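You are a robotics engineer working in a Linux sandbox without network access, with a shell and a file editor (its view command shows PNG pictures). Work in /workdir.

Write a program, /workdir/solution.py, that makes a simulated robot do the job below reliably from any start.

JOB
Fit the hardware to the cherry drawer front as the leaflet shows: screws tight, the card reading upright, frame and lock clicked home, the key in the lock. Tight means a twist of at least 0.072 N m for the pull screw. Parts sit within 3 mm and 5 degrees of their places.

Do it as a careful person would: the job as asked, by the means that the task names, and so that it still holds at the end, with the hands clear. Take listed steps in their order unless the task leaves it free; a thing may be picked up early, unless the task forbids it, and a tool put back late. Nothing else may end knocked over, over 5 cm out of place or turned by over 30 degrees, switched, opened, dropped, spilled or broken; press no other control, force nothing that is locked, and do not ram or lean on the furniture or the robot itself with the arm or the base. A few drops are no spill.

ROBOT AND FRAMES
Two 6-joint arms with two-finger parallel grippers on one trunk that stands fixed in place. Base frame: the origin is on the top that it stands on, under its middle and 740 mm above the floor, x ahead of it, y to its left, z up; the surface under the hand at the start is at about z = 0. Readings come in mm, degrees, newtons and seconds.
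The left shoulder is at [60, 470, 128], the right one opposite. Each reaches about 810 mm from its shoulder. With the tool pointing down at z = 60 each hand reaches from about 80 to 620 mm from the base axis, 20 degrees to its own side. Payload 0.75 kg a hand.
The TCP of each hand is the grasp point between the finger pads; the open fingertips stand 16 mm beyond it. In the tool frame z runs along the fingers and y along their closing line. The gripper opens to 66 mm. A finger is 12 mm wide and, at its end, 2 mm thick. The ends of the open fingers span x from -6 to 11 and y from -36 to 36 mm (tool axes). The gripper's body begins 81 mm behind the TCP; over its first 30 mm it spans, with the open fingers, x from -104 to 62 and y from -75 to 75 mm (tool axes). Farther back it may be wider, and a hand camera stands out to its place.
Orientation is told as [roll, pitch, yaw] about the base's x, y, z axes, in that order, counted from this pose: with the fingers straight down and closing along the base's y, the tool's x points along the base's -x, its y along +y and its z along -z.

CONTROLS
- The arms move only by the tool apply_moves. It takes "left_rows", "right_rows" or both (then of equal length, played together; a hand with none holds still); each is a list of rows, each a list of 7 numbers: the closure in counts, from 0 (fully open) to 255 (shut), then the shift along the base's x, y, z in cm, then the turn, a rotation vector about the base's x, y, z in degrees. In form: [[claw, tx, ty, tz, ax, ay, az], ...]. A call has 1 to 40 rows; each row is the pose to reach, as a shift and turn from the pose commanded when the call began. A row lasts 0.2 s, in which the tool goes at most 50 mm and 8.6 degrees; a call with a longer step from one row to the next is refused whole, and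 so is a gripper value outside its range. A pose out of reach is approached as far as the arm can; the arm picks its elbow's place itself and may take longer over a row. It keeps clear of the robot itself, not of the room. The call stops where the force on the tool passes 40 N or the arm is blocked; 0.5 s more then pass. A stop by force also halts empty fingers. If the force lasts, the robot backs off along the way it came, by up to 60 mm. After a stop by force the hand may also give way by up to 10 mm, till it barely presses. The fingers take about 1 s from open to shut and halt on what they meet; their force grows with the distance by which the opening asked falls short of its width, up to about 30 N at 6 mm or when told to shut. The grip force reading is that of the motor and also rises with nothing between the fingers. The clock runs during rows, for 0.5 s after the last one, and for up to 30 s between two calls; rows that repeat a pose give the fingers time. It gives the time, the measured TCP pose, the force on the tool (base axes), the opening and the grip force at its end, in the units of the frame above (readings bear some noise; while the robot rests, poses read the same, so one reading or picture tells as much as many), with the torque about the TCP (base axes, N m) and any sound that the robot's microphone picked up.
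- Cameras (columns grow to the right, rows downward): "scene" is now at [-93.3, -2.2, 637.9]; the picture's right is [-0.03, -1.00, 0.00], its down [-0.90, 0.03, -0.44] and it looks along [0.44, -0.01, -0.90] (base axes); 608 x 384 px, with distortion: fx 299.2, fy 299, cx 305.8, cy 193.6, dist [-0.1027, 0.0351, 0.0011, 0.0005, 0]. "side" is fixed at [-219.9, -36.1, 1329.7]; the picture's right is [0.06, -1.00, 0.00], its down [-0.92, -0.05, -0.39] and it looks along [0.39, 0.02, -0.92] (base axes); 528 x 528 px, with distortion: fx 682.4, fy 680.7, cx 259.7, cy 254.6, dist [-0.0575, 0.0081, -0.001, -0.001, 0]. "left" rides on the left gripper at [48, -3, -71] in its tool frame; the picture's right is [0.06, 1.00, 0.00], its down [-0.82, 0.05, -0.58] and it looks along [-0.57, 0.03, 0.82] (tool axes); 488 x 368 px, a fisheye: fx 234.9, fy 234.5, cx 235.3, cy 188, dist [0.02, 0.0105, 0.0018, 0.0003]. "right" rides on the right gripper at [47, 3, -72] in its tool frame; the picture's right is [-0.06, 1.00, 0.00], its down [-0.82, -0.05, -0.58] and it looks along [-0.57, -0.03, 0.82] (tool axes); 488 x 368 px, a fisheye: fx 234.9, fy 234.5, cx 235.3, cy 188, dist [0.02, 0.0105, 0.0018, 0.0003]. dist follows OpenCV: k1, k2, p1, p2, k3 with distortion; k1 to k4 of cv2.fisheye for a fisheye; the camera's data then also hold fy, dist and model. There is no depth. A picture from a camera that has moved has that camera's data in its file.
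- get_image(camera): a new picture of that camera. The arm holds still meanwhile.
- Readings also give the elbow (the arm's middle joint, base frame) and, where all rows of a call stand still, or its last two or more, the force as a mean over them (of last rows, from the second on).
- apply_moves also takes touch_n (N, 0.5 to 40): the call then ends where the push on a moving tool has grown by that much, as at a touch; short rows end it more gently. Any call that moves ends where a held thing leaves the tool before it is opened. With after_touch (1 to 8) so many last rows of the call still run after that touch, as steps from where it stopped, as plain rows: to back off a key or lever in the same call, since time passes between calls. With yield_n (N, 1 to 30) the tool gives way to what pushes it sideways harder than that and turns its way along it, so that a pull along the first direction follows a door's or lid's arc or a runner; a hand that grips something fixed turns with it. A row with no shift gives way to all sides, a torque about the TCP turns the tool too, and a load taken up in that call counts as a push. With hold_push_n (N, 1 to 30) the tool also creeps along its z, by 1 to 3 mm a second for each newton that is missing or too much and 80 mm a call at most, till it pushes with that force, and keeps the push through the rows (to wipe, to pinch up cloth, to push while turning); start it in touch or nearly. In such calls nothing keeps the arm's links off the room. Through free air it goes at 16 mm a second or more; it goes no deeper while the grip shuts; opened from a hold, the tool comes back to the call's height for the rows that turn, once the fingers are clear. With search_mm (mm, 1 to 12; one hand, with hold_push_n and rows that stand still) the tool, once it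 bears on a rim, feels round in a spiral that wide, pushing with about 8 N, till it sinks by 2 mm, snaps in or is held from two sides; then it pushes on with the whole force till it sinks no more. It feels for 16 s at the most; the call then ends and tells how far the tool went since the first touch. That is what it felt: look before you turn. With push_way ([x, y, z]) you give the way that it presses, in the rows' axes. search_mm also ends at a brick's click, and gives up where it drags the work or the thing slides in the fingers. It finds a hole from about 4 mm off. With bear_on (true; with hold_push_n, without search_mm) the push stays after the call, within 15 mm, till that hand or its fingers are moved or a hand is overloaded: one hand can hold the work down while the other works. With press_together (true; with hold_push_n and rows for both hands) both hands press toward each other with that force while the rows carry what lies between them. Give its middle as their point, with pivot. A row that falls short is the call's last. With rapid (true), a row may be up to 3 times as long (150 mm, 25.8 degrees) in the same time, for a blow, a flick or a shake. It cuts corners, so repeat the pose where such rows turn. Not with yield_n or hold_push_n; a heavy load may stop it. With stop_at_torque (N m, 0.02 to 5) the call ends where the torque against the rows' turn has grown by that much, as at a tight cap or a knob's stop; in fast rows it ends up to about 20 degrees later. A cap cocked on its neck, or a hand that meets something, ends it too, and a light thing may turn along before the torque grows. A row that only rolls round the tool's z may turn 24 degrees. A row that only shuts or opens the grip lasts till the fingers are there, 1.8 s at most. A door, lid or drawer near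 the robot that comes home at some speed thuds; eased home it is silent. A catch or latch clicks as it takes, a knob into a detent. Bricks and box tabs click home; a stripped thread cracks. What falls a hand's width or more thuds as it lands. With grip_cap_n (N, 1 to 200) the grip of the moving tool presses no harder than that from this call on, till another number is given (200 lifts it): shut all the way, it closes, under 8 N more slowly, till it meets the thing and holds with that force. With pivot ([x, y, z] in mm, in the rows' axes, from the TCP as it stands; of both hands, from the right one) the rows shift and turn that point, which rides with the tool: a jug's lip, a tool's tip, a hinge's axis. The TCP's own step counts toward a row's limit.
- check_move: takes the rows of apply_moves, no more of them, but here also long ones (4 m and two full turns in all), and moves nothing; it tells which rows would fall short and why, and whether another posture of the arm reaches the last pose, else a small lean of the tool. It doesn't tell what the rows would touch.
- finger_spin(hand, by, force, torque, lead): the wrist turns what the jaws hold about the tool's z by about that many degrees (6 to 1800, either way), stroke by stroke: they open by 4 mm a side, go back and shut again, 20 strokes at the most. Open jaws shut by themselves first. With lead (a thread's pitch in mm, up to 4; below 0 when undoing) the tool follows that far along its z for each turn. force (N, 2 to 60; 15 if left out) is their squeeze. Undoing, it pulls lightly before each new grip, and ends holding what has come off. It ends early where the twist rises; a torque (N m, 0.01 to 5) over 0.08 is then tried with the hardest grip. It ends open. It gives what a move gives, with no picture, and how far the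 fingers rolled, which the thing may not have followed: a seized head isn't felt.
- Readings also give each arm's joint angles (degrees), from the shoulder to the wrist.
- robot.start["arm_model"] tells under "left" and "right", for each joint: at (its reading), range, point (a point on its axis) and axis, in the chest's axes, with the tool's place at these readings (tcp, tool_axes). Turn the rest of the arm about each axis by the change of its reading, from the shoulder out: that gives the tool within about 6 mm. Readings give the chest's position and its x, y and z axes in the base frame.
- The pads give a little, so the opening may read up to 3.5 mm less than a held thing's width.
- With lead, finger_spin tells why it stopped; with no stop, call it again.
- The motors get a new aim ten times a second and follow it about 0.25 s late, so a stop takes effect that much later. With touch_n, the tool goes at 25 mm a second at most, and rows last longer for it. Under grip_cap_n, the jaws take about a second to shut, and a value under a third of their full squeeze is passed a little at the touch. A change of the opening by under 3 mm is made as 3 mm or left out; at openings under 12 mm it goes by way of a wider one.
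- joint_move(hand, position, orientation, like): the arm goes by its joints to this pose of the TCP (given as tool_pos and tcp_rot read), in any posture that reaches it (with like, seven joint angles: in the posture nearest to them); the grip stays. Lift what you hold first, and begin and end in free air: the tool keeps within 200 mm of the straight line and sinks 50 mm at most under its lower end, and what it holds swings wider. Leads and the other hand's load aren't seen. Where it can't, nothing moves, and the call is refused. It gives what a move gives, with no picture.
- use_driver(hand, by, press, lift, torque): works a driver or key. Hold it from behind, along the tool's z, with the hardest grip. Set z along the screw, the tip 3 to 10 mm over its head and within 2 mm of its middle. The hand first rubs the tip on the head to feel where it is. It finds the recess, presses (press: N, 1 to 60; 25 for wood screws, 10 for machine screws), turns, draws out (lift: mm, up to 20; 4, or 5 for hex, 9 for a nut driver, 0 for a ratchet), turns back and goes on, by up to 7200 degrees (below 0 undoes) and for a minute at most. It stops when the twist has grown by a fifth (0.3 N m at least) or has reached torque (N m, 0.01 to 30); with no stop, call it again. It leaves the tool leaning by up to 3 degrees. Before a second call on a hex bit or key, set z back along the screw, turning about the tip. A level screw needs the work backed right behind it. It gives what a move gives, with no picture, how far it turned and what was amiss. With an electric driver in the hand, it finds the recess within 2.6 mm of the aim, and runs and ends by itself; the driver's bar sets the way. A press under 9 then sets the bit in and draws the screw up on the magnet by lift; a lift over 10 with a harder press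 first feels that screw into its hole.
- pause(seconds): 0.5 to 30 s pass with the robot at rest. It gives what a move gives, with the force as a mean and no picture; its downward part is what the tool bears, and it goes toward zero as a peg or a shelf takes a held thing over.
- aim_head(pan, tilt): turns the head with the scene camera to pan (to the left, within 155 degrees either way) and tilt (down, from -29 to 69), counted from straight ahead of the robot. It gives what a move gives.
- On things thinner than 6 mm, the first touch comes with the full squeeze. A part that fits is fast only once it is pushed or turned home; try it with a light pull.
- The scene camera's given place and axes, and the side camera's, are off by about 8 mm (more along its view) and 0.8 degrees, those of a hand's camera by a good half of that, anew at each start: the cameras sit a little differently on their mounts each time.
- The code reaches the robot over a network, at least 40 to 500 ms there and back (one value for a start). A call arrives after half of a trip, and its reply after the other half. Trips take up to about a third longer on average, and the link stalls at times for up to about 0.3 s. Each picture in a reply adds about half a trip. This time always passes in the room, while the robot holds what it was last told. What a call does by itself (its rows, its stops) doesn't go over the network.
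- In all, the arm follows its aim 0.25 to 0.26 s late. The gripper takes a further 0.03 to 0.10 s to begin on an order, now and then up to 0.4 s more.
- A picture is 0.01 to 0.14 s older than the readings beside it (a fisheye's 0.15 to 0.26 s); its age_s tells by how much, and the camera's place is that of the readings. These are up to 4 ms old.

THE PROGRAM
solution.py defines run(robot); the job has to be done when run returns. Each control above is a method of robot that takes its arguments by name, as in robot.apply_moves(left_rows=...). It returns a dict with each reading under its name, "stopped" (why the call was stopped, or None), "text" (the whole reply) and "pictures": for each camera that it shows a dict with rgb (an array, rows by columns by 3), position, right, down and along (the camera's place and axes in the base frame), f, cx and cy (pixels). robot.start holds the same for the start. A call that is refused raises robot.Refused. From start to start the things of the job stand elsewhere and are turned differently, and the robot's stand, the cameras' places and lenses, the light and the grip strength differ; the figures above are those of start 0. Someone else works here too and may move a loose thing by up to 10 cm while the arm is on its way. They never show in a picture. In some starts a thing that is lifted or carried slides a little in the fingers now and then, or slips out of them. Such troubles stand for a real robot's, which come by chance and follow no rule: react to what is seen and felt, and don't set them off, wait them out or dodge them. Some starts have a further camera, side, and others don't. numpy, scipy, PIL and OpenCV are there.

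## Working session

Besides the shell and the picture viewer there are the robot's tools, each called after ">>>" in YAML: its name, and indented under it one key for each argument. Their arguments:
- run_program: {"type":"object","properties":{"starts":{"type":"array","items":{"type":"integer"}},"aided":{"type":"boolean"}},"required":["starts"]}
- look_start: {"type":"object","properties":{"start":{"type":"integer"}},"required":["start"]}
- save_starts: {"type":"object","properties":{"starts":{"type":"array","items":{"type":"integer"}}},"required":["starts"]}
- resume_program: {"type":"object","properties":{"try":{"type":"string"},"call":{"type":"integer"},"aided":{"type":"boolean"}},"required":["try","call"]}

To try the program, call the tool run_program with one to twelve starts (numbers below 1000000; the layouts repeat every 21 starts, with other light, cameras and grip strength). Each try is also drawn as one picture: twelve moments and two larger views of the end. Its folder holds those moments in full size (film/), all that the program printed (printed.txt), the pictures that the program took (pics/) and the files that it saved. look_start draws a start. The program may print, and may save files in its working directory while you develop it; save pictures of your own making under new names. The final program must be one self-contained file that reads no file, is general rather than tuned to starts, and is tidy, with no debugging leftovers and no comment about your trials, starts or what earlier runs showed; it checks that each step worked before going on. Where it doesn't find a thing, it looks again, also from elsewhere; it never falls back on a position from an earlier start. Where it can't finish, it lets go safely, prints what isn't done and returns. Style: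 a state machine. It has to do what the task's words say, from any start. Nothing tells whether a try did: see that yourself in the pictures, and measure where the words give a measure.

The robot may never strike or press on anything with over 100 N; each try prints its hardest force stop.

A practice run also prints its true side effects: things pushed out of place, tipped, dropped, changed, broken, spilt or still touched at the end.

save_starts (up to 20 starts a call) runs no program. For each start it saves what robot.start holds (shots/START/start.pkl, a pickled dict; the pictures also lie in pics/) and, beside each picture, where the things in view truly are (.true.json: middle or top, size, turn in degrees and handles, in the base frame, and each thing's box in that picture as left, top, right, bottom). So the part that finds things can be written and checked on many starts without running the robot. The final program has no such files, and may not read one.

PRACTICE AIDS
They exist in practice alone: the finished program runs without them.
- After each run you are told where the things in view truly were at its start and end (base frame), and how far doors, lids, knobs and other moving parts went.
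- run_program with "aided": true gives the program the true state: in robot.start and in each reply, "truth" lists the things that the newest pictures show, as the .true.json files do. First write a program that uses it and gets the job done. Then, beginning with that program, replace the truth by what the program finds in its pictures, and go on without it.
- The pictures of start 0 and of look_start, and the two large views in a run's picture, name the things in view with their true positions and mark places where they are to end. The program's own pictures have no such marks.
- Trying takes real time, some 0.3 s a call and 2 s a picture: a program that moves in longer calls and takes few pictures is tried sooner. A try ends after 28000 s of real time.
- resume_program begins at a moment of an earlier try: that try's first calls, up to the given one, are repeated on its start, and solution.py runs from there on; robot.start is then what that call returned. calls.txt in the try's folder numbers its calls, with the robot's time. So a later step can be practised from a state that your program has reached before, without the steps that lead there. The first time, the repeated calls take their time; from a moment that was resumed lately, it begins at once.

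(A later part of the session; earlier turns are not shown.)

```bash
cd /workdir; python3 -c "
import json,os,pickle
for s in range(20):
    T={}
    for c in ['scene','side','left','right']:
        if not os.path.exists(f'shots/{s}/pics/000_{c}.true.json'): continue
        d=json.load(open(f'shots/{s}/pics/000_{c}.true.json'))
        for t in d['things']:
            T[t['name']]=t
    st=pickle.load(open(f'shots/{s}/start.pkl','rb'))
    f=lambda n:('%4d %4d %4d'%(T[n]['centre'][0],T[n]['centre'][1],T[n]['yaw']) if n in T else ' '*14)
    print('%2d'%s,'|'.join(f(n) for n in ['cherry drawer front','hardware board','screw block','label card','electric cross screwdriver','drawer front leaflet']),[round(v) for v in st['left_tool_pos']],[round(v) for v in st['right_tool_pos']],st['head pan, tilt'],st['chest position'],len(st['pictures']), st['pictures']['scene']['f'],st['pictures']['left']['f'])
    extra=[ (n,T[n]['centre'],T[n].get('size')) for n in T if n not in ['cherry drawer front','hardware board','screw block','label card','electric cross screwdriver','drawer front leaflet','card frame','cross screwdriver','drawer key','drawer lock','drawer pull','lock ring','pull backplate','pull screw','electric cross screwdriver shaft'] and not n.startswith('way')]
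    if extra: print('     ',extra)
"
```

```text
 0  232  -15  -83| 413  290  -88| 253 -253  -78| 183 -358  -52| 382 -285  -99|               [393, 271, 215] [349, -63, 213] [-1.9, 63.8] [0.2, -0.0, 128.0] 4 299.2 234.9
 1  230   -6 -100| 428  298  -87| 213 -255 -101| 285 -395  -99| 377 -309  -89|               [446, 360, 215] [290, -15, 213] [-8.9, 57.2] [0.1, 0.1, 128.0] 4 334.2 234.9
      [('tool block', [379.0, -351.0, 35.0], [190.0, 70.0, 70.0])]
 2  312  -54  -99| 374  264  -97| 350 -304 -106| 138 -329  -53| 520 -276 -116|               [366, 274, 241] [280, -78, 274] [-15.9, 53.0] [0.3, 0.1, 128.0] 4 286.5 234.9
 3  288  -52  -87| 224  248  -82| 363 -298  -79| 312 -425 -101| 467 -298  -80|               [419, 315, 215] [287, -42, 237] [-11.3, 68.2] [-0.1, -0.0, 127.9] 4 280.6 234.9
 4  262  -42  -92| 319  292  -58| 264 -266  -99| 188 -380  -74| 497 -235 -123|               [339, 246, 244] [349, -60, 213] [-6.0, 59.7] [-0.2, 0.1, 128.0] 4 296.3 234.9
 5  316  -47 -112| 338  270  -92| 283 -300  -96| 176 -336  -55| 444 -309  -94| 685  -48  -84 [296, 195, 294] [350, -49, 213] [-5.2, 62.5] [0.1, 0.0, 127.9] 4 311.1 234.9
 6  234  -79  -91| 355  265  -79|              | 273 -427 -120| 415 -219  -61|               [301, 187, 274] [346, -72, 213] [-13.6, 61.6] [0.0, -0.0, 128.1] 4 268.5 234.9
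      [('tool block', [436.0, -255.0, 35.0], [190.0, 70.0, 70.0])]
 7  266  -68  -78| 384  276 -116| 219 -305 -102| 212 -414  -97| 401 -335  -84| 716  -13  -92 [350, 279, 215] [352, -43, 212] [-4.9, 50.8] [-0.2, 0.0, 128.0] 4 321.7 234.9
 8  236  -57 -114| 272  297  -62| 161 -299  -93| 263 -351  -91| 447 -277  -84|               [310, 281, 296] [289, -33, 259] [4.9, 68.8] [0.1, 0.2, 127.9] 4 299.4 234.9
 9  319   46  -87|              | 143 -178 -113| 283 -262 -115| 395 -218  -80|               [305, 288, 323] [290, -5, 213] [3.2, 56.1] [0.0, 0.2, 128.0] 4 317.8 234.9
      [('card rest', [283.0, -262.0, 15.0], [80.0, 60.0, 30.0])]
10  231  -35  -91| 377  254  -86| 248 -272  -61| 228 -431  -90| 396 -262  -87|               [289, 206, 294] [286, -44, 260] [-10.5, 62.7] [-0.0, 0.1, 127.9] 4 255.1 234.9
11  279  -53 -101| 283  251  -87| 319 -281  -99| 267 -390  -66| 483 -265  -86|               [305, 181, 247] [343, -87, 214] [-8.7, 61.3] [-0.2, 0.1, 128.0] 4 331.8 234.9
      [('tool block', [487.0, -307.0, 35.0], [190.0, 70.0, 70.0])]
12  239  -56  -85| 220  245  -94|              | 293 -418  -56| 418 -221  -60|               [352, 227, 215] [346, -75, 213] [-11.6, 61.0] [0.0, -0.1, 127.9] 4 340.6 234.9
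      [('tool block', [440.0, -257.0, 35.0], [190.0, 70.0, 70.0])]
13  312  -45  -84| 295  295  -67| 178 -294  -64| 229 -419  -67| 388 -331  -87|               [288, 208, 320] [348, -65, 213] [-5.0, 63.0] [0.1, 0.1, 128.1] 4 301.1 234.9
      [('tool block', [391.0, -373.0, 35.0], [190.0, 70.0, 70.0])]
14  282  -64  -76| 345  297  -73| 318 -303  -75| 196 -357  -91| 484 -274  -56|               [280, 216, 290] [288, -36, 237] [-3.4, 65.1] [-0.0, -0.1, 128.1] 4 313.9 234.9
      [('card rest', [196.0, -357.0, 15.0], [80.0, 60.0, 30.0])]
15  318  -34 -101| 313  284  -82| 255 -269 -101| 176 -376  -67| 430 -343 -107| 661  -48 -105 [346, 235, 250] [350, -54, 236] [0.4, 56.4] [-0.1, 0.1, 127.9] 4 262.7 234.9
16  245  -76  -92| 323  247  -90| 209 -301 -101| 278 -397 -105| 382 -324  -96|               [306, 180, 292] [342, -90, 214] [2.7, 51.3] [0.1, 0.1, 128.0] 4 270.2 234.9
17  252  -66  -87| 363  255 -103| 219 -308 -100| 330 -353  -84| 503 -301 -125|               [279, 219, 298] [351, -49, 213] [1.6, 56.7] [-0.1, 0.2, 127.9] 4 331.1 234.9
18  308  -65  -88| 350  292  -71| 207 -297 -107| 361 -311  -60| 469 -310  -78| 700 -137  -89 [394, 322, 244] [352, -35, 213] [1.1, 52.7] [-0.1, 0.0, 127.9] 4 274.0 234.9
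      [('card rest', [361.0, -311.0, 15.0], [80.0, 60.0, 30.0])]
19  272  -46  -90| 297  271  -71|              | 248 -431  -87| 485 -255  -72|               [275, 224, 322] [350, -49, 213] [-14.6, 58.3] [-0.1, 0.0, 127.9] 4 277.3 234.9
      [('tool block', [499.0, -295.0, 35.0], [190.0, 70.0, 70.0])]
```

View /workdir/runs/002_start1/pics/000_right.png

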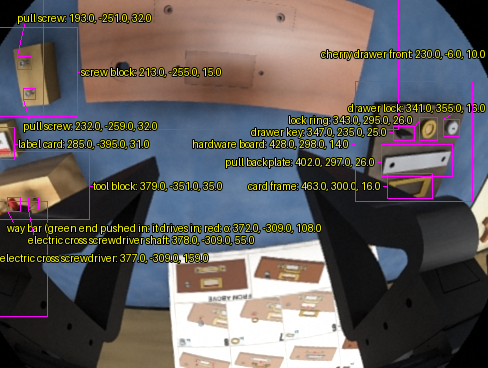

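```bash
cd /workdir; ls runs/* runs/*/pics; python3 -c "
from PIL import Image
ims=[Image.open(f'/workdir/shots/{s}/pics/000_{c}.png') for s,c in [(2,'right'),(4,'left'),(5,'left'),(8,'left'),(9,'right'),(13,'left')]]
W,H=ims[0].size
M=Image.new('RGB',(W*3,H*2))
for i,im in enumerate(ims): M.paste(im,((i%3)*W,(i//3)*H))
M.save('/tmp/m.png')"
```

```text
runs/002_start1:
pics

runs/002_start1/pics:
000_left.json
000_left.png
000_right.json
000_right.png
000_scene.json
000_scene.png
000_side.json
000_side.png
```

View /tmp/m.png

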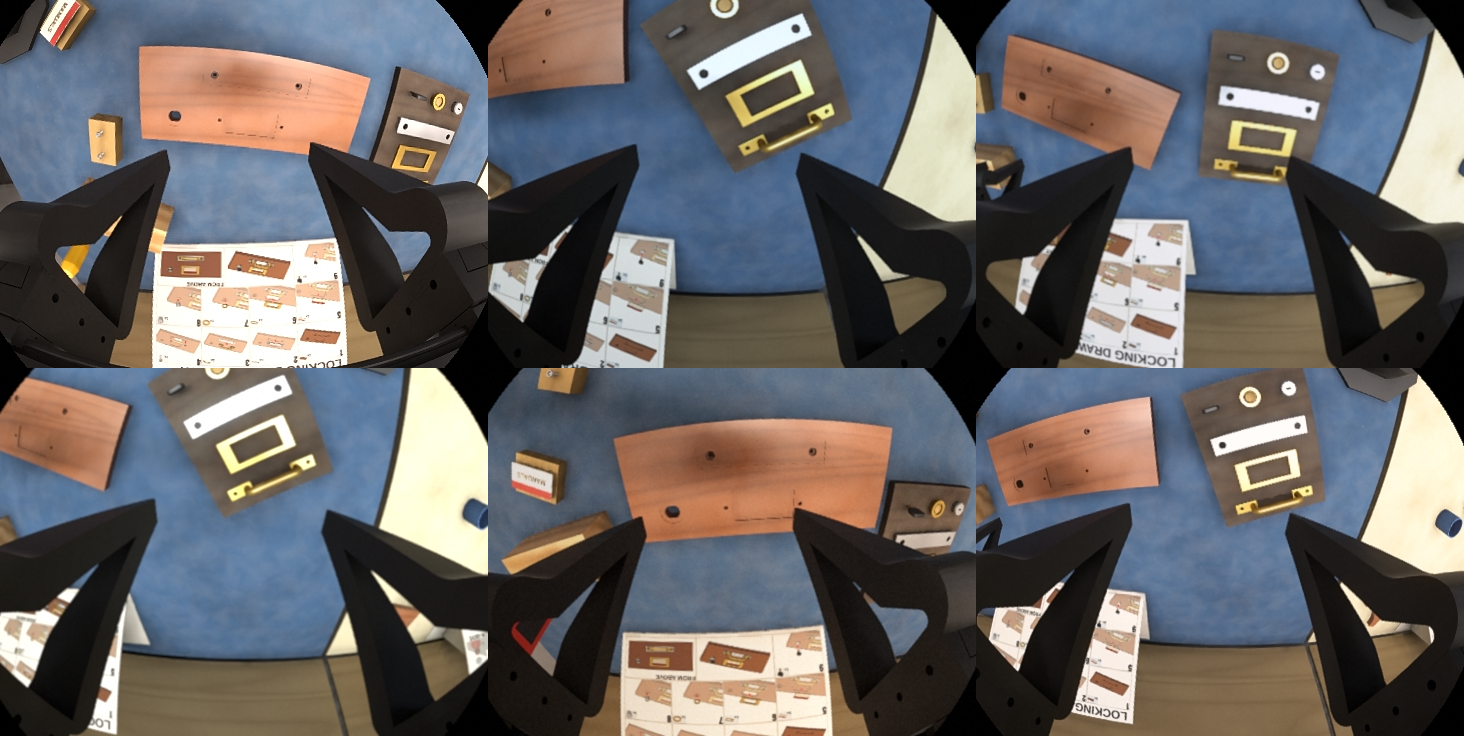

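```bash
mkdir -p /workdir/dev; cd /workdir; cat > dev/base0.py <<'EOF'
import numpy as np, cv2, pickle, math
from scipy.spatial.transform import Rotation as Rot
R0 = np.diag([-1., 1, -1])
def rpy(r,p,y): return Rot.from_euler('xyz',[r,p,y],degrees=True).as_matrix()@R0
class Ex:
    def __init__(s, robot):
        s.r=robot; s.last=robot.start; s.claw={'left':0,'right':0}; s.log=[]
        s.truth={}
        s.upd(robot.start)
    def upd(s,o):
        s.last=o
        for t in (o.get('truth') or []):
            if isinstance(t,dict): s.truth[t['name']]=t
        return o
    def pose(s,h): return np.array(s.last[h+'_tool_pos']), rpy(*s.last[h+'_tcp_rot'])
    def rel(s,h,d,rv=(0,0,0),step=30.,astep=7.,hold=1,**kw):
        d=np.array(d,float); rv=np.array(rv,float)
        n=max(1,int(math.ceil(max(np.linalg.norm(d)/step,np.linalg.norm(rv)/astep))))
        rows=[[s.claw[h],*(d*k/n/10),*(rv*k/n)] for k in range(1,n+1)]
        rows+= [rows[-1]]*hold
        rows=[[float(v) for v in r] for r in rows]
        return s.upd(s.r.apply_moves(**{h+'_rows':rows},**kw))
    def goto(s,h,p,R,it=1,**kw):
        for i in range(it):
            p0,Rc=s.pose(h)
            o=s.rel(h,np.array(p)-p0,Rot.from_matrix(R@Rc.T).as_rotvec(degrees=True),**kw)
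        return o
    def pic(s,c,tag=''):
        o=s.upd(s.r.get_image(camera=c))
        s.log.append((tag,c,{k:v for k,v in o.items()}, dict(s.last)))
        return o
    def save(s,name='log.pkl'): pickle.dump(s.log,open(name,'wb'))
EOF
cat dev/base0.py > solution.py; cat >> solution.py <<'EOF'
def run(robot):
    e=Ex(robot)
    print(type(robot.start['truth']), robot.start['truth'][:3])
    T=dict(e.truth)
    o=e.rel('left',[0,0,10]); print(o['text']); print(o.keys(), o['pictures'].keys())
    o=robot.get_image(camera='left'); print(o['text']); print(o.keys(), o['pictures'].keys())
    def view(h,name,dz,pitch,yaw=0,off=(0,0,0),roll=0):
        c=np.array(T[name]['centre'])+off if isinstance(name,str) else np.array(name,float)
        R=rpy(roll,pitch,yaw)
        p=c-R[:,2]*dz
        o=e.goto(h,p,R,it=2)
        print(name,dz,pitch,yaw,np.round(p,1),o[h+'_tool_pos'],o[h+'_tcp_rot'],o[h+'_contact_force'],o['stopped'],o['time_s'])
        e.pic(h,f'{name}_{dz}_{pitch}_{yaw}')
    view('left','pull backplate',120,0,off=(20,0,0))
    view('left','drawer pull',60,0,off=(0,0,0))
    view('left','card frame',60,0,off=(-10,0,0))
    view('left','pull backplate',45,0)
    view('left','lock ring',45,0,off=(10,0,0))
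    view('left','drawer lock',30,0,off=(5,0,10))
    view('left','drawer key',45,0,off=(5,0,10))
    view('left','drawer key',50,0,-60,off=(5,0,10))
    view('left','lock ring',70,-30,0,off=(0,0,10))
    view('left','card frame',80,-30,0,off=(0,0,10))
    view('left','lock ring',200,0,0,off=(0,0,10))
    view('right','cherry drawer front',160,0,off=(30,0,0))
    view('right','cherry drawer front',70,0,off=(30,0,0))
    view('right','cherry drawer front',35,0,off=(40,0,10))
    view('right','cherry drawer front',35,0,off=(-30,0,10))
    view('right','cherry drawer front',30,0,off=(55,-110,10))
    view('right','cherry drawer front',100,0,off=(0,-110,10))
    view('right','screw block',70,0,off=(0,0,15))
    view('right','screw block',40,0,off=(0,0,15))
    view('right','label card',60,0,30)
    view('right','label card',35,0,30)
    view('right',[250,-280,0],200,0,0)
    view('right',[300,-285,130],20,-40,0)
    view('right',[250,-280,0],260,0,0)
    view('right',[400,-50,0],260,0,0)
    view('right',[520,-20,200],20,-10,0)
    view('right',[520,80,200],20,-10,0)
    e.save()
EOF
```

```text
(no output)
```

>>> run_program:
  starts: [0]
  aided: true

```text
start 0: the program crashed; ended at 4 s after 5 calls; force stops 0; side effects: none; picture: runs/003_start0/film.png
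truly, at the start (base frame, mm): cherry drawer front middle [232.0, -15.0, 10.0], turned -83.0 degrees; pull backplate middle [387.0, 289.0, 26.0], turned -88.0 degrees; drawer pull middle [503.0, 293.0, 31.0], turned -88.0 degrees; label card middle [183.0, -358.0, 31.0], turned -52.0 degrees; lock ring middle [328.0, 288.0, 26.0], turned -88.0 degrees; drawer key middle [331.0, 228.0, 25.0], turned -88.0 degrees; pull screw middle [234.0, -257.0, 32.0], turned -78.0 degrees; pull screw middle [273.0, -249.0, 32.0], turned -78.0 degrees; card frame middle [448.0, 291.0, 16.0], turned -88.0 degrees; drawer lock middle [326.0, 348.0, 16.0], turned -88.0 degrees; hardware board middle [413.0, 290.0, 14.0], turned -88.0 degrees; electric cross screwdriver middle [382.0, -285.0, 159.0], turned -99.0 degrees; way bar (green end pushed in: it drives in; red: o middle [377.0, -284.0, 108.0], slid to 5.0 (shut -5.0, open 5.0); electric cross screwdriver shaft middle [383.0, -285.0, 55.0], turned to -0.0 degrees (shut 0.0, open 360.0); screw block middle [253.0, -253.0, 15.0], turned -78.0 degrees; cross screwdriver middle [370.0, -367.0, 101.0], turned -99.0 degrees
truly, at the end (base frame, mm): cherry drawer front middle [232.0, -15.0, 10.0], turned -83.0 degrees; pull backplate middle [387.0, 289.0, 26.0], turned -88.0 degrees; drawer pull middle [503.0, 293.0, 31.0], turned -88.0 degrees; label card middle [183.0, -358.0, 31.0], turned -52.0 degrees; lock ring middle [328.0, 288.0, 26.0], turned -88.0 degrees; drawer key middle [331.0, 228.0, 25.0], turned -88.0 degrees; pull screw middle [234.0, -257.0, 32.0], turned -78.0 degrees; pull screw middle [273.0, -249.0, 32.0], turned -78.0 degrees; card frame middle [448.0, 291.0, 16.0], turned -88.0 degrees; drawer lock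 middle [326.0, 348.0, 16.0], turned -88.0 degrees; hardware board middle [413.0, 290.0, 14.0], turned -88.0 degrees; electric cross screwdriver middle [382.0, -285.0, 159.0], turned -99.0 degrees; way bar (green end pushed in: it drives in; red: o middle [377.0, -284.0, 108.0], slid to 5.0 (shut -5.0, open 5.0); electric cross screwdriver shaft middle [383.0, -285.0, 55.0], turned to -0.0 degrees (shut 0.0, open 360.0); screw block middle [253.0, -253.0, 15.0], turned -78.0 degrees; cross screwdriver middle [370.0, -367.0, 101.0], turned -99.0 degrees
truly, parts that move: way bar (green end pushed in: it drives in; red: o slides from -5 (shut) to 5 (open) mm: 5 at the start, 5 to 5 on the way, 5 at the end; electric cross screwdriver shaft turns from 0 (shut) to 360 (open) degrees: -0 at the start, -0 to -0 on the way, -0 at the end
aw': -83.0, 'tilt': 0, 'foot_top_z': [0.0, 19.0]}, {'name': 'pull backplate', 'centre': [387.0, 289.0, 26.0], 'size': [150.0, 28.0, 3.0], 'yaw': -88.0, 'tilt': 0, 'foot_top_z': [24.0, 27.0]}, {'name': 'drawer pull', 'centre': [503.0, 293.0, 31.0], 'size': [140.0, 18.0, 41.0], 'yaw': -88.0, 'tilt': 0, 'foot_top_z': [10.0, 52.0]}]
time_s: 1.0
left_tool_pos: [392.6, 271.0, 222.6]
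left_tcp_rot: [0.4, 0.7, 0.0]
left_contact_force: [-7.3, 4.8, -8.1]
left_moment: [-0.21, -0.32, 0.02]
left_grip_width: 66.0
left_grasp_force: 0.0
left_joint angles: [30.9, 5.9, 0.0, 83.6, 0.0, 91.2, 30.8]
left_elbow: [137.1, 424.1, 420.0]
right_tool_pos: [349.2, -63.1, 212.6]
right_tcp_rot: [-0.8, 0.4, 0.0]
right_contact_force: [-0.1, -1.1, -1.1]
right_moment: [0.1, 0.09, 0.02]
right_grip_width: 66.0
right_grasp_force: 0.0
right_joint angles: [54.7, 31.7, 0.0, 46.7, -0.1, 102.5, 54.6]
right_elbow: [180.0, -300.1, 352.0]
left joints allow a turn about the tool's z of: [200.0, -140.0]
chest position: [0.2, -0.0, 128.0]
chest axes: [[1.0, 0.0, 0.0], [0.0, 1.0, 0.0], [0.0, 0.0, 1.0]]
head pan, tilt: [-1.9, 63.8]
dict_keys(['stopped', 'text', 'time_s', 'left_tool_pos', 'left_tcp_rot', 'left_contact_force', 'left_moment', 'left_grip_width', 'left_grasp_force', 'left_joint angles', 'left_elbow', 'right_tool_pos', 'right_tcp_rot', 'right_contact_force', 'right_moment', 'right_grip_width', 'right_grasp_force', 'right_joint angles', 'right_elbow', "left joints allow a turn about the tool's z of", 'chest position', 'chest axes', 'head pan, tilt', 'truth', 'pictures']) dict_keys([])
taken
dict_keys(['stopped', 'text', 'taken', 'truth', 'pictures']) dict_keys(['left'])
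pull backplate 120 0 0 [407. 289. 146.] [406.9, 289.7, 145.3] [-0.1, -0.3, 0.0] [1.0, -1.5, 6.4] None 3.5
Traceback (most recent call last):
  File "solution.py", line 47, in run
    view('left','drawer pull',60,0,off=(0,0,0))
    ~~~~^^^^^^^^^^^^^^^^^^^^^^^^^^^^^^^^^^^^^^^
  File "solution.py", line 43, in view
    o=e.goto(h,p,R,it=2)
  File "solution.py", line 25, in goto
    p0,Rc=s.pose(h)
          ~~~~~~^^^
  File "solution.py", line 15, in pose
    def pose(s,h): return np.array(s.last[h+'_tool_pos']), rpy(*s.last[h+'_tcp_rot'])
                                   ~~~~~~^^^^^^^^^^^^^^^
KeyError: 'left_tool_pos'
```

```bash
cd /workdir; sed -i 's/        s.last=o$/        s.last={**s.last,**o}/' dev/base0.py solution.py; sed -i '/print(type(robot.start/d; /o=robot.get_image(camera=.left.); print/d; /o=e.rel(.left.,\[0,0,10\])/d' solution.py
```

```text
(no output)
```

>>> run_program:
  starts: [0]
  aided: true

```text
start 0: the program ran to its end; ended at 73 s after 81 calls; force stops 0; side effects: none; picture: runs/004_start0/film.png
truly, at the start (base frame, mm): cherry drawer front middle [232.0, -15.0, 10.0], turned -83.0 degrees; pull backplate middle [387.0, 289.0, 26.0], turned -88.0 degrees; drawer pull middle [503.0, 293.0, 31.0], turned -88.0 degrees; label card middle [183.0, -358.0, 31.0], turned -52.0 degrees; lock ring middle [328.0, 288.0, 26.0], turned -88.0 degrees; drawer key middle [331.0, 228.0, 25.0], turned -88.0 degrees; pull screw middle [234.0, -257.0, 32.0], turned -78.0 degrees; pull screw middle [273.0, -249.0, 32.0], turned -78.0 degrees; card frame middle [448.0, 291.0, 16.0], turned -88.0 degrees; drawer lock middle [326.0, 348.0, 16.0], turned -88.0 degrees; hardware board middle [413.0, 290.0, 14.0], turned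 -88.0 degrees; electric cross screwdriver middle [382.0, -285.0, 159.0], turned -99.0 degrees; way bar (green end pushed in: it drives in; red: o middle [377.0, -284.0, 108.0], slid to 5.0 (shut -5.0, open 5.0); electric cross screwdriver shaft middle [383.0, -285.0, 55.0], turned to -0.0 degrees (shut 0.0, open 360.0); screw block middle [253.0, -253.0, 15.0], turned -78.0 degrees; cross screwdriver middle [370.0, -367.0, 101.0], turned -99.0 degrees
truly, at the end (base frame, mm): cherry drawer front middle [232.0, -15.0, 10.0], turned -83.0 degrees; pull backplate middle [387.0, 289.0, 26.0], turned -88.0 degrees; drawer pull middle [503.0, 293.0, 31.0], turned -88.0 degrees; label card middle [183.0, -358.0, 31.0], turned -52.0 degrees; lock ring middle [328.0, 288.0, 26.0], turned -88.0 degrees; drawer key middle [331.0, 228.0, 25.0], turned -88.0 degrees; pull screw middle [234.0, -257.0, 32.0], turned -78.0 degrees; pull screw middle [273.0, -249.0, 32.0], turned -78.0 degrees; card frame middle [448.0, 291.0, 16.0], turned -88.0 degrees; drawer lock middle [326.0, 348.0, 16.0], turned -88.0 degrees; electric cross screwdriver middle [384.0, -286.0, 159.0], turned -99.0 degrees; hardware board middle [413.0, 290.0, 14.0], turned -88.0 degrees; way bar (green end pushed in: it drives in; red: o middle [379.0, -285.0, 109.0], slid to 5.0 (shut -5.0, open 5.0); electric cross screwdriver shaft middle [383.0, -285.0, 55.0], turned to -0.0 degrees (shut 0.0, open 360.0); cross screwdriver middle [370.0, -367.0, 101.0], turned -99.0 degrees; screw block middle [253.0, -253.0, 15.0], turned -78.0 degrees
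truly, parts that move: way bar (green end pushed in: it drives in; red: o slides from -5 (shut) to 5 (open) mm: 5 at the start, 5 to 5 on the way, 5 at the end; electric cross screwdriver shaft turns from 0 (shut) to 360 (open) degrees: -0 at the start, -0 to -0 on the way, -0 at the end
0.0
lock ring 45 0 0 [338. 288.  71.] [338.4, 288.0, 70.6] [0.1, -0.1, 0.0] [10.8, -6.1, -3.6] None 12.3
drawer lock 30 0 0 [331. 348.  56.] [331.1, 349.1, 58.5] [-0.6, -0.3, 0.0] [5.2, -3.0, 0.5] None 14.8
drawer key 45 0 0 [336. 228.  80.] [336.1, 227.8, 80.1] [-0.2, 0.1, -0.2] [-11.9, 7.9, -1.6] None 17.6
drawer key 50 0 -60 [336. 228.  85.] [336.4, 228.7, 83.3] [-0.4, 0.5, -59.8] [0.0, 1.1, -1.6] None 21.3
lock ring 70 -30 0 [293.  288.   96.6] [292.1, 288.8, 96.6] [0.4, -30.2, 0.0] [6.3, -11.7, -1.3] None 25.2
card frame 80 -30 0 [408.  291.   95.3] [409.1, 290.4, 95.3] [-0.2, -30.2, 0.1] [-8.4, 8.5, -0.6] None 27.9
lock ring 200 0 0 [328. 288. 236.] [329.9, 287.0, 235.6] [0.1, 0.2, 0.1] [9.2, -7.8, 2.3] None 31.0
cherry drawer front 160 0 0 [262. -15. 170.] [261.9, -14.6, 166.3] [-0.2, 0.2, -0.1] [11.5, 24.1, 6.1] None 33.7
cherry drawer front 70 0 0 [262. -15.  80.] [261.0, -17.6, 81.3] [0.1, -0.2, 0.2] [-5.0, -10.8, 0.5] None 36.1
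cherry drawer front 35 0 0 [272. -15.  55.] [272.8, -13.9, 55.6] [0.4, -0.2, -0.1] [2.2, 5.3, 5.5] None 38.2
cherry drawer front 35 0 0 [202. -15.  55.] [200.6, -16.9, 52.4] [-0.7, 0.0, 0.0] [1.6, 7.1, -6.0] None 40.7
cherry drawer front 30 0 0 [ 287. -125.   50.] [288.3, -123.4, 56.6] [1.1, -0.1, 0.0] [6.4, 10.0, 1.8] None 43.7
cherry drawer front 100 0 0 [ 232. -125.  120.] [230.6, -127.1, 118.6] [-1.1, 0.3, -0.2] [-1.8, -0.9, -9.7] None 46.2
screw block 70 0 0 [ 253. -253.  100.] [253.4, -254.3, 103.5] [0.5, -0.3, 0.2] [6.8, 6.2, 4.3] None 49.1
screw block 40 0 0 [ 253. -253.   70.] [252.0, -253.2, 68.0] [-0.2, -0.1, -0.1] [-1.5, -3.5, 2.3] None 51.4
label card 60 0 30 [ 183. -358.   91.] [182.9, -357.9, 91.4] [0.2, 0.4, 29.8] [7.8, 10.6, -0.1] None 54.3
label card 35 0 30 [ 183. -358.   66.] [181.8, -358.5, 65.6] [-0.1, -0.3, 30.2] [0.9, -1.6, 5.4] None 56.4
[250, -280, 0] 200 0 0 [ 250. -280.  200.] [249.9, -279.8, 198.4] [-0.3, 0.3, -0.1] [-6.2, -5.1, -8.0] None 59.5
[300, -285, 130] 20 -40 0 [ 287.1 -285.   145.3] [287.1, -283.7, 144.6] [0.1, -40.0, 0.2] [7.0, 9.4, 0.9] None 62.6
[250, -280, 0] 260 0 0 [ 250. -280.  260.] [249.3, -280.5, 260.5] [-0.1, -0.1, -0.4] [-8.0, -7.2, -9.5] None 65.7
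[400, -50, 0] 260 0 0 [400. -50. 260.] [382.5, -79.4, 258.4] [-0.3, 0.3, 0.1] [-4.1, -5.8, -1.5] None 69.1
[520, -20, 200] 20 -10 0 [516.5 -20.  219.7] [384.4, -77.4, 255.5] [-0.1, 0.0, 0.0] [-1.8, -1.6, 2.9] None 70.8
[520, 80, 200] 20 -10 0 [516.5  80.  219.7] [385.5, -76.3, 253.4] [-0.1, 0.0, 0.0] [0.8, -0.2, 2.3] None 72.5
```

```bash
cd /workdir; ls runs/004_start0 runs/004_start0/pics | head -30; cat runs/004_start0/calls.txt | head -5; cat > dev/mont.py <<'EOF'
import sys,glob,numpy as np,cv2
def mont(ims,cols,out='/tmp/m.png',labels=None,scale=1):
    ims=[cv2.resize(i,None,fx=scale,fy=scale,interpolation=cv2.INTER_CUBIC if scale>1 else cv2.INTER_AREA) if scale!=1 else i for i in ims]
    H=max(i.shape[0] for i in ims);W=max(i.shape[1] for i in ims)
    rows=(len(ims)+cols-1)//cols
    M=np.zeros((H*rows,W*cols,3),np.uint8)
    for k,i in enumerate(ims):
        i=np.ascontiguousarray(i if i.ndim==3 else np.dstack([i]*3)).copy()
        if labels: cv2.putText(i,str(labels[k]),(3,12),0,0.45,(0,255,0),1)
        M[(k//cols)*H:(k//cols)*H+i.shape[0],(k%cols)*W:(k%cols)*W+i.shape[1]]=i
    cv2.imwrite(out,M[:,:,::-1])
EOF
python3 -c "
import sys; sys.path.insert(0,'dev')
from mont import *
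import pickle
L=pickle.load(open('runs/004_start0/log.pkl','rb'))
ims=[l[2]['pictures'][l[1]]['rgb'] for l in L]; lab=[f'{i} {l[0]}' for i,l in enumerate(L)]
mont(ims[:12],4,'/tmp/m.png',lab[:12]); mont(ims[12:24],4,'/tmp/m2.png',lab[12:24])
"
```

```text
runs/004_start0:
calls.txt
film
film.png
log.pkl
pics
printed.txt
solution.py

runs/004_start0/pics:
000_left.json
000_left.png
000_right.json
000_right.png
000_scene.json
000_scene.png
000_side.json
000_side.png
003_left.json
003_left.png
007_left.json
007_left.png
010_left.json
010_left.png
013_left.json
013_left.png
017_left.json
017_left.png
020_left.json
020_left.png
1 1.4 s apply_moves
2 2.4 s apply_moves
3 2.5 s get_image
4 4.3 s apply_moves
5 5.3 s apply_moves
```

View /tmp/m.png

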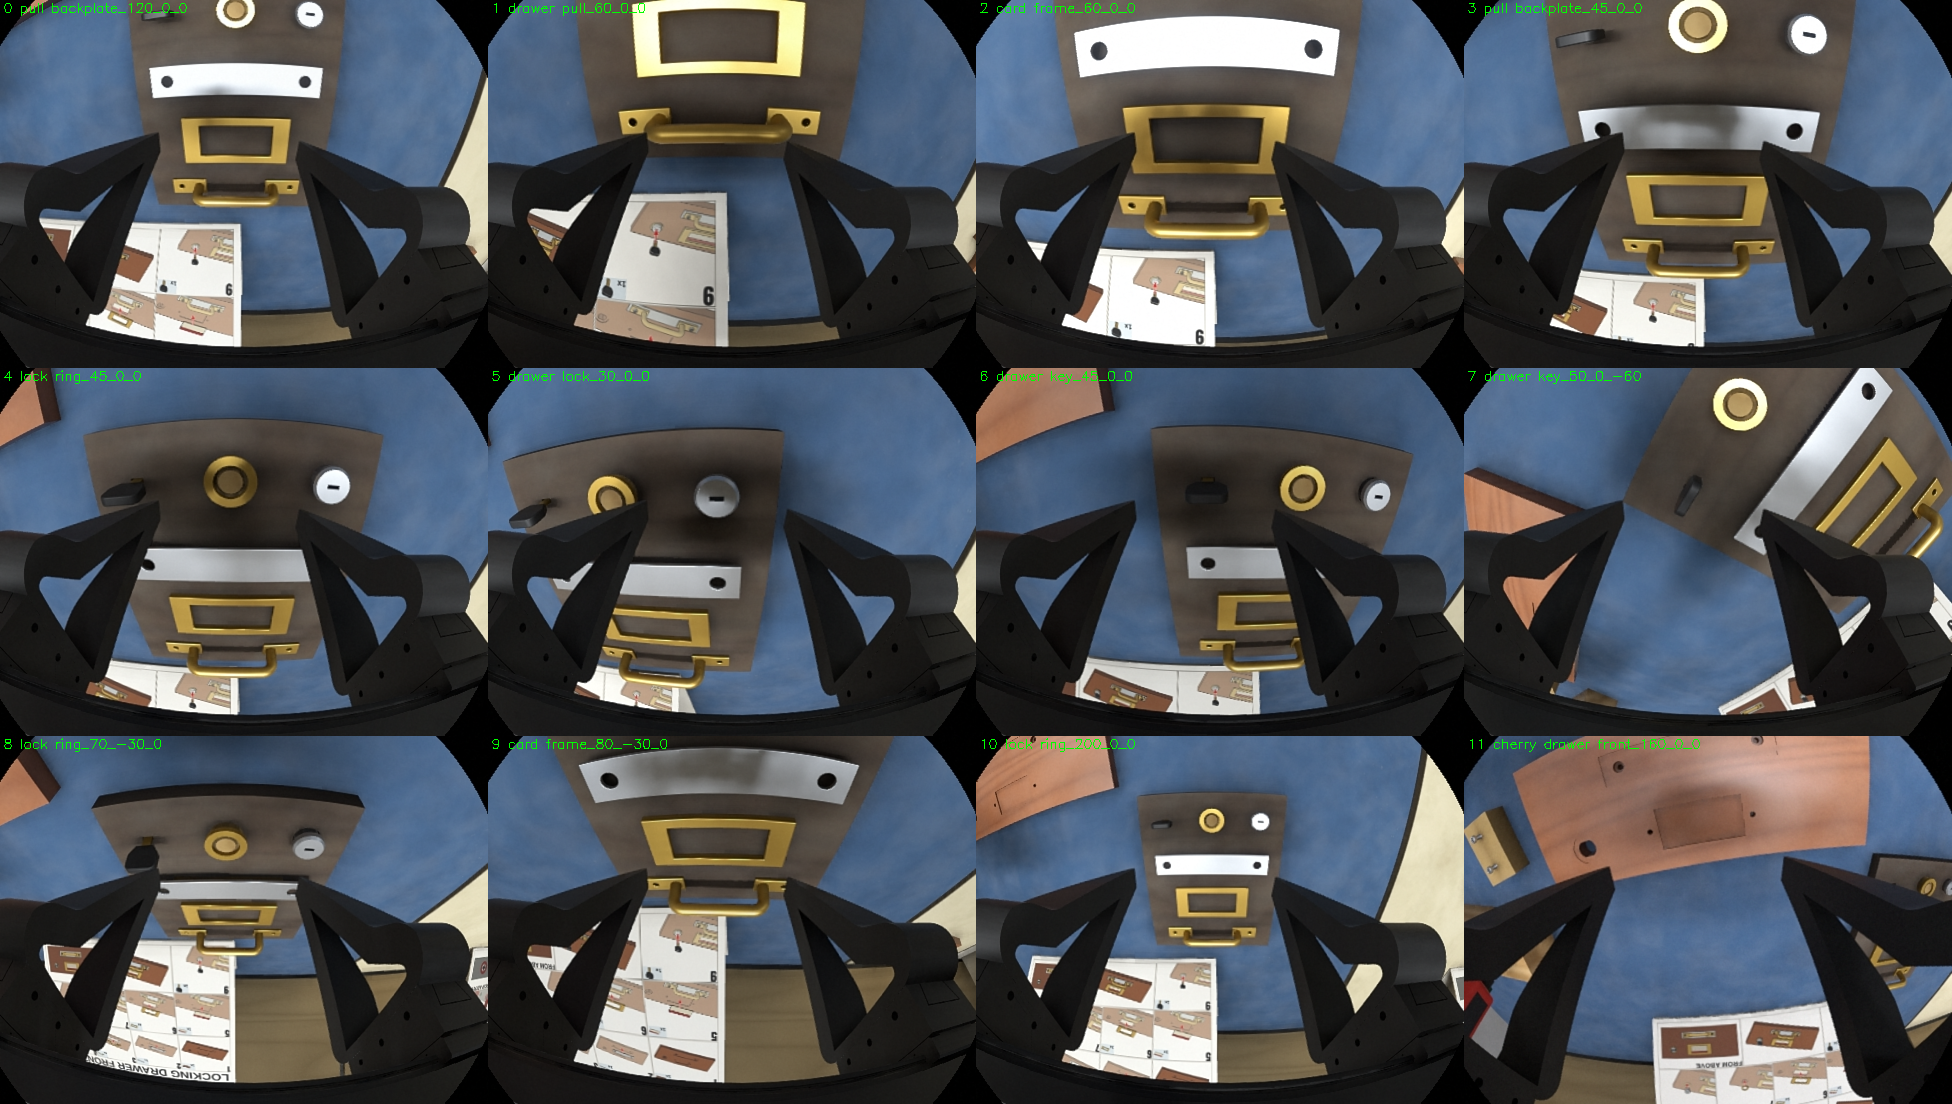

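View /tmp/m2.png

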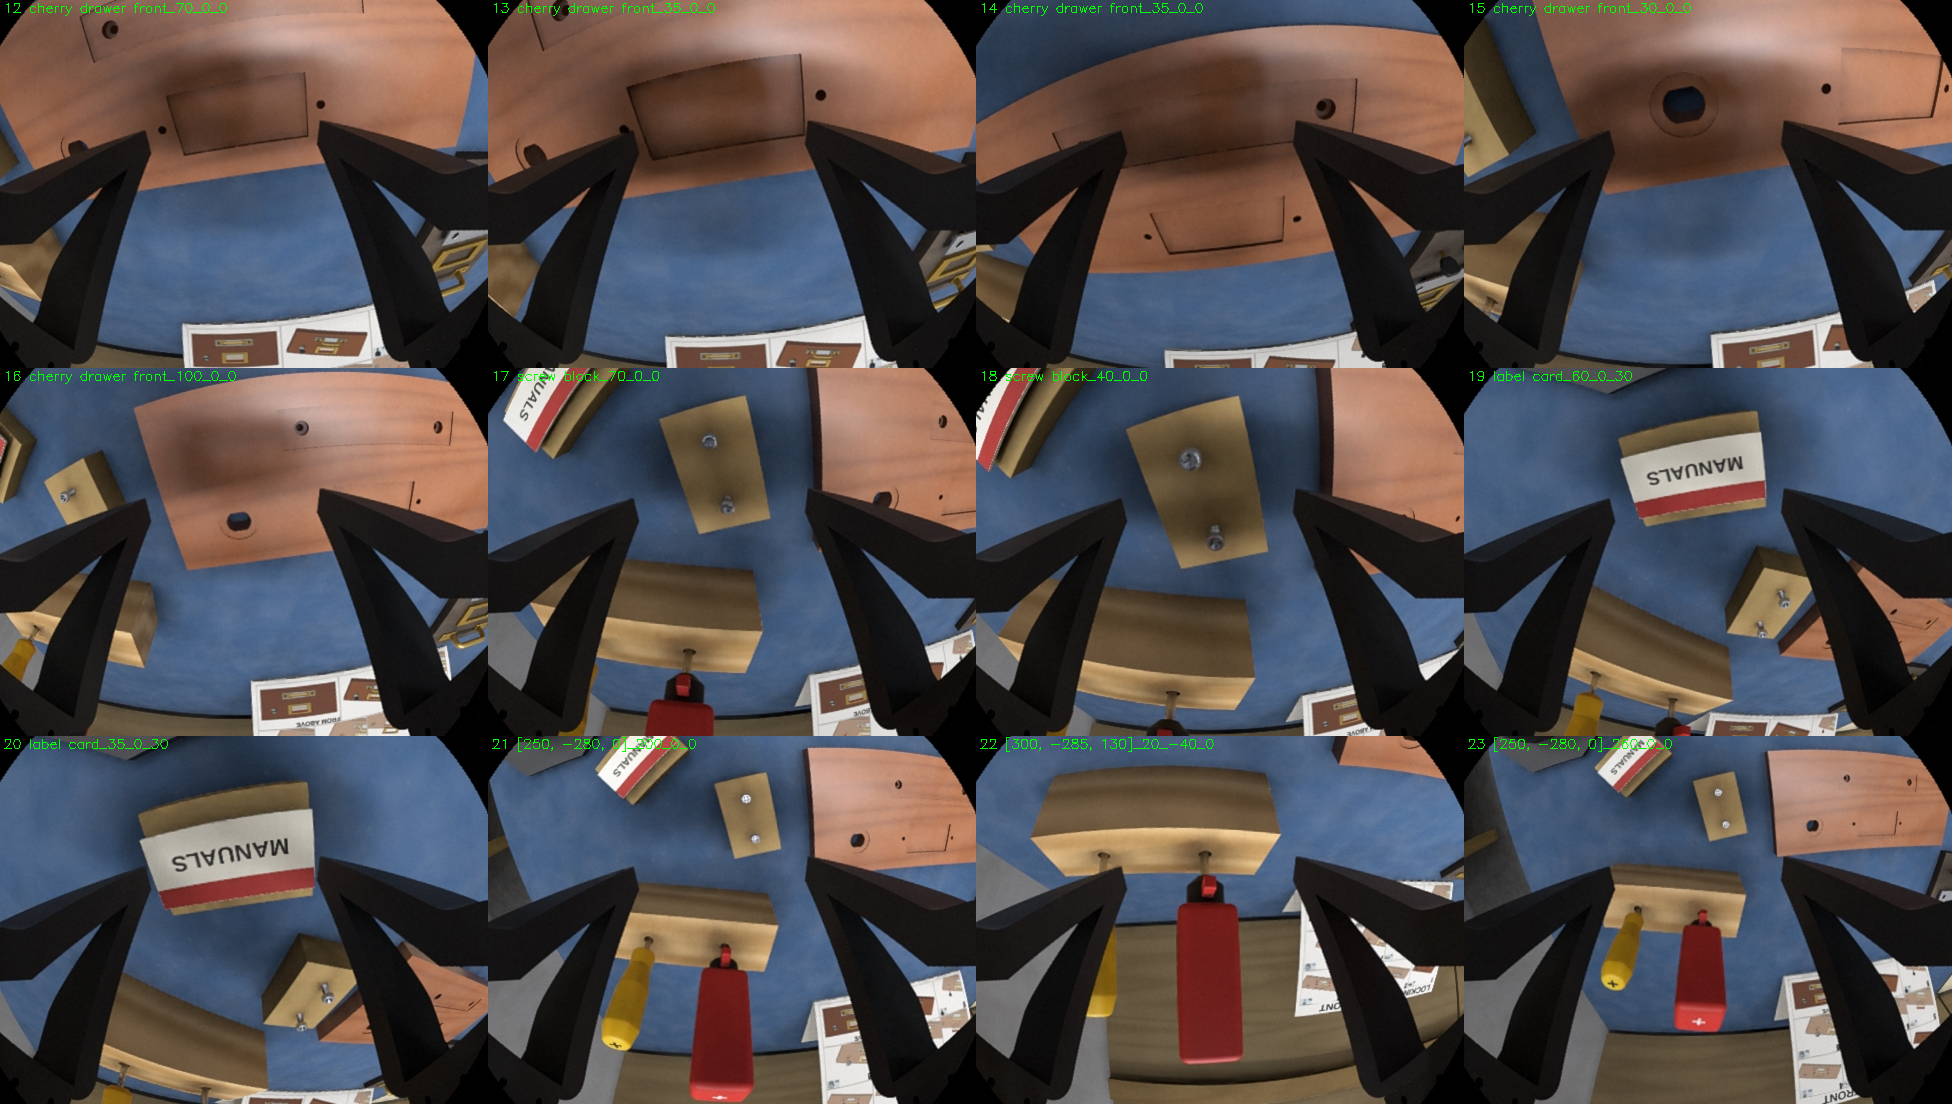

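```bash
cd /workdir; cat dev/base0.py > solution.py; cat >> solution.py <<'EOF'
def run(robot):
    e=Ex(robot)
    T=dict(e.truth)
    def show(h,tag=''):
        o=e.last
        print(tag,o[h+'_tool_pos'],o[h+'_tcp_rot'],o[h+'_contact_force'],o[h+'_joint angles'],o['stopped'],o['time_s'])
    # leaflet: camera on top (yaw 180), looking forward
    e.goto('right',[300,-200,220],rpy(0,0,0))
    for p in ([520,150,240],[520,50,240],[500,150,170],[500,40,170]):
        e.goto('left',p,rpy(0,-35,0),it=2); show('left'); e.pic('left','leaf')
    e.goto('left',[300,200,200],rpy(0,0,0))
    e.goto('left',[240,0,100],rpy(0,0,0),it=2); show('left')
    for ax in range(3):
        for d in [1]*8+[-1]*12+[1]*4:
            v=np.zeros(3); v[ax]=d
            e.rel('left',v,hold=0); show('left',f'step {ax} {d}')
    # push test
    e.claw['left']=0
    e.goto('left',[335,-5,60],rpy(0,0,7),it=2); show('left')
    e.goto('left',[335,-5,28],rpy(0,0,7),it=2); show('left'); e.pic('left','push')
    for i in range(9):
        e.rel('left',[-10,0,0],step=5); show('left','push'); print(e.truth['cherry drawer front'])
    e.pic('left','push')
    e.rel('left',[20,0,0]); e.rel('left',[0,0,100])
    e.pic('scene')
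    e.save()
EOF
```

```text
(no output)
```

>>> run_program:
  starts: [0]
  aided: true

```text
start 0: the program ran to its end; ended at 94 s after 106 calls; force stops 0; side effects: none; picture: runs/005_start0/film.png
truly, at the start (base frame, mm): cherry drawer front middle [232.0, -15.0, 10.0], turned -83.0 degrees; pull backplate middle [387.0, 289.0, 26.0], turned -88.0 degrees; drawer pull middle [503.0, 293.0, 31.0], turned -88.0 degrees; label card middle [183.0, -358.0, 31.0], turned -52.0 degrees; lock ring middle [328.0, 288.0, 26.0], turned -88.0 degrees; drawer key middle [331.0, 228.0, 25.0], turned -88.0 degrees; pull screw middle [234.0, -257.0, 32.0], turned -78.0 degrees; pull screw middle [273.0, -249.0, 32.0], turned -78.0 degrees; card frame middle [448.0, 291.0, 16.0], turned -88.0 degrees; drawer lock middle [326.0, 348.0, 16.0], turned -88.0 degrees; hardware board middle [413.0, 290.0, 14.0], turned -88.0 degrees; electric cross screwdriver middle [382.0, -285.0, 159.0], turned -99.0 degrees; way bar (green end pushed in: it drives in; red: o middle [377.0, -284.0, 108.0], slid to 5.0 (shut -5.0, open 5.0); electric cross screwdriver shaft middle [383.0, -285.0, 55.0], turned to -0.0 degrees (shut 0.0, open 360.0); screw block middle [253.0, -253.0, 15.0], turned -78.0 degrees; cross screwdriver middle [370.0, -367.0, 101.0], turned -99.0 degrees
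truly, at the end (base frame, mm): cherry drawer front middle [178.0, -13.0, 10.0], turned -84.0 degrees; pull backplate middle [387.0, 289.0, 26.0], turned -88.0 degrees; drawer pull middle [503.0, 293.0, 31.0], turned -88.0 degrees; label card middle [183.0, -358.0, 31.0], turned -52.0 degrees; lock ring middle [328.0, 288.0, 26.0], turned -88.0 degrees; drawer key middle [331.0, 228.0, 25.0], turned -88.0 degrees; pull screw middle [234.0, -257.0, 32.0], turned -78.0 degrees; pull screw middle [273.0, -249.0, 32.0], turned -78.0 degrees; card frame middle [448.0, 291.0, 16.0], turned -88.0 degrees; drawer lock middle [326.0, 348.0, 16.0], turned -88.0 degrees; electric cross screwdriver middle [382.0, -285.0, 159.0], turned -99.0 degrees; way bar (green end pushed in: it drives in; red: o middle [377.0, -284.0, 108.0], slid to 5.0 (shut -5.0, open 5.0); cross screwdriver middle [370.0, -367.0, 101.0], turned -99.0 degrees; electric cross screwdriver shaft middle [383.0, -285.0, 55.0], turned to -0.0 degrees (shut 0.0, open 360.0); screw block middle [253.0, -253.0, 15.0], turned -78.0 degrees; tool block middle [376.0, -327.0, 35.0], turned -99.0 degrees
truly, parts that move: way bar (green end pushed in: it drives in; red: o slides from -5 (shut) to 5 (open) mm: 5 at the start, 5 to 5 on the way, 5 at the end; electric cross screwdriver shaft turns from 0 (shut) to 360 (open) degrees: -0 at the start, -0 to -0 on the way, -0 at the end
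 [-13.6, 22.1, -2.1] [59.8, 44.5, 0.0, 53.2, 0.2, 82.6, 67.0] None 78.1
 [335.8, -5.3, 28.5] [-0.2, 0.0, 6.8] [0.5, -2.8, 5.7] [59.8, 45.8, 0.0, 57.0, 0.2, 77.1, 66.5] None 80.3
push [327.2, -2.9, 18.0] [0.9, 0.5, 6.7] [11.1, -15.6, 4.1] [60.5, 45.8, 0.0, 59.1, 0.1, 76.1, 67.1] None 81.5
{'name': 'cherry drawer front', 'centre': [232.0, -15.0, 10.0], 'size': [340.0, 144.0, 19.0], 'yaw': -83.0, 'tilt': 0, 'foot_top_z': [0.0, 19.0]}
push [323.8, -1.5, 17.6] [0.6, -0.2, 7.9] [16.2, -21.1, 3.3] [60.9, 44.7, 0.0, 61.2, -0.3, 74.7, 68.9] None 82.9
{'name': 'cherry drawer front', 'centre': [232.0, -15.0, 10.0], 'size': [340.0, 144.0, 19.0], 'yaw': -83.0, 'tilt': 0, 'foot_top_z': [0.0, 19.0]}
push [316.8, 0.5, 17.8] [0.8, -0.4, 8.4] [15.8, -18.3, 3.8] [61.6, 43.6, 0.0, 63.1, -0.7, 73.9, 70.1] None 84.1
{'name': 'cherry drawer front', 'centre': [232.0, -15.0, 10.0], 'size': [340.0, 144.0, 19.0], 'yaw': -83.0, 'tilt': 0, 'foot_top_z': [0.0, 19.0]}
push [310.9, 1.5, 17.9] [0.7, -0.6, 9.2] [17.6, -18.6, 3.4] [62.1, 42.7, 0.0, 64.9, -0.8, 72.9, 71.5] None 85.3
{'name': 'cherry drawer front', 'centre': [228.0, -14.0, 10.0], 'size': [340.0, 144.0, 19.0], 'yaw': -83.0, 'tilt': 0, 'foot_top_z': [0.0, 19.0]}
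push [302.2, 2.4, 18.0] [0.9, -0.8, 8.9] [17.3, -17.5, 3.0] [63.0, 41.7, 0.0, 66.6, -1.0, 72.3, 72.1] None 86.5
{'name': 'cherry drawer front', 'centre': [219.0, -13.0, 10.0], 'size': [340.0, 144.0, 19.0], 'yaw': -83.0, 'tilt': 0, 'foot_top_z': [0.0, 19.0]}
push [292.8, 2.2, 18.1] [1.0, -0.8, 8.6] [16.1, -13.5, 3.5] [64.0, 40.9, 0.0, 68.2, -1.1, 71.7, 72.9] None 87.7
{'name': 'cherry drawer front', 'centre': [209.0, -13.0, 10.0], 'size': [340.0, 144.0, 19.0], 'yaw': -84.0, 'tilt': 0, 'foot_top_z': [0.0, 19.0]}
push [282.3, 2.0, 18.3] [1.1, -0.8, 8.5] [15.5, -13.9, 3.9] [65.0, 40.0, 0.0, 69.8, -1.1, 71.0, 73.8] None 88.9
{'name': 'cherry drawer front', 'centre': [199.0, -13.0, 10.0], 'size': [340.0, 144.0, 19.0], 'yaw': -84.0, 'tilt': 0, 'foot_top_z': [0.0, 19.0]}
push [272.2, 2.4, 18.9] [1.0, -0.8, 8.5] [14.9, -15.2, 2.0] [66.0, 39.1, 0.0, 71.5, -1.1, 70.3, 74.8] None 90.1
{'name': 'cherry drawer front', 'centre': [189.0, -13.0, 10.0], 'size': [340.0, 144.0, 19.0], 'yaw': -84.0, 'tilt': 0, 'foot_top_z': [0.0, 19.0]}
push [263.0, 2.1, 18.9] [0.9, -1.0, 8.3] [15.5, -14.4, 3.4] [67.0, 38.2, 0.0, 72.9, -1.2, 69.5, 75.7] None 91.3
{'name': 'cherry drawer front', 'centre': [180.0, -13.0, 10.0], 'size': [340.0, 144.0, 19.0], 'yaw': -84.0, 'tilt': 0, 'foot_top_z': [0.0, 19.0]}
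```

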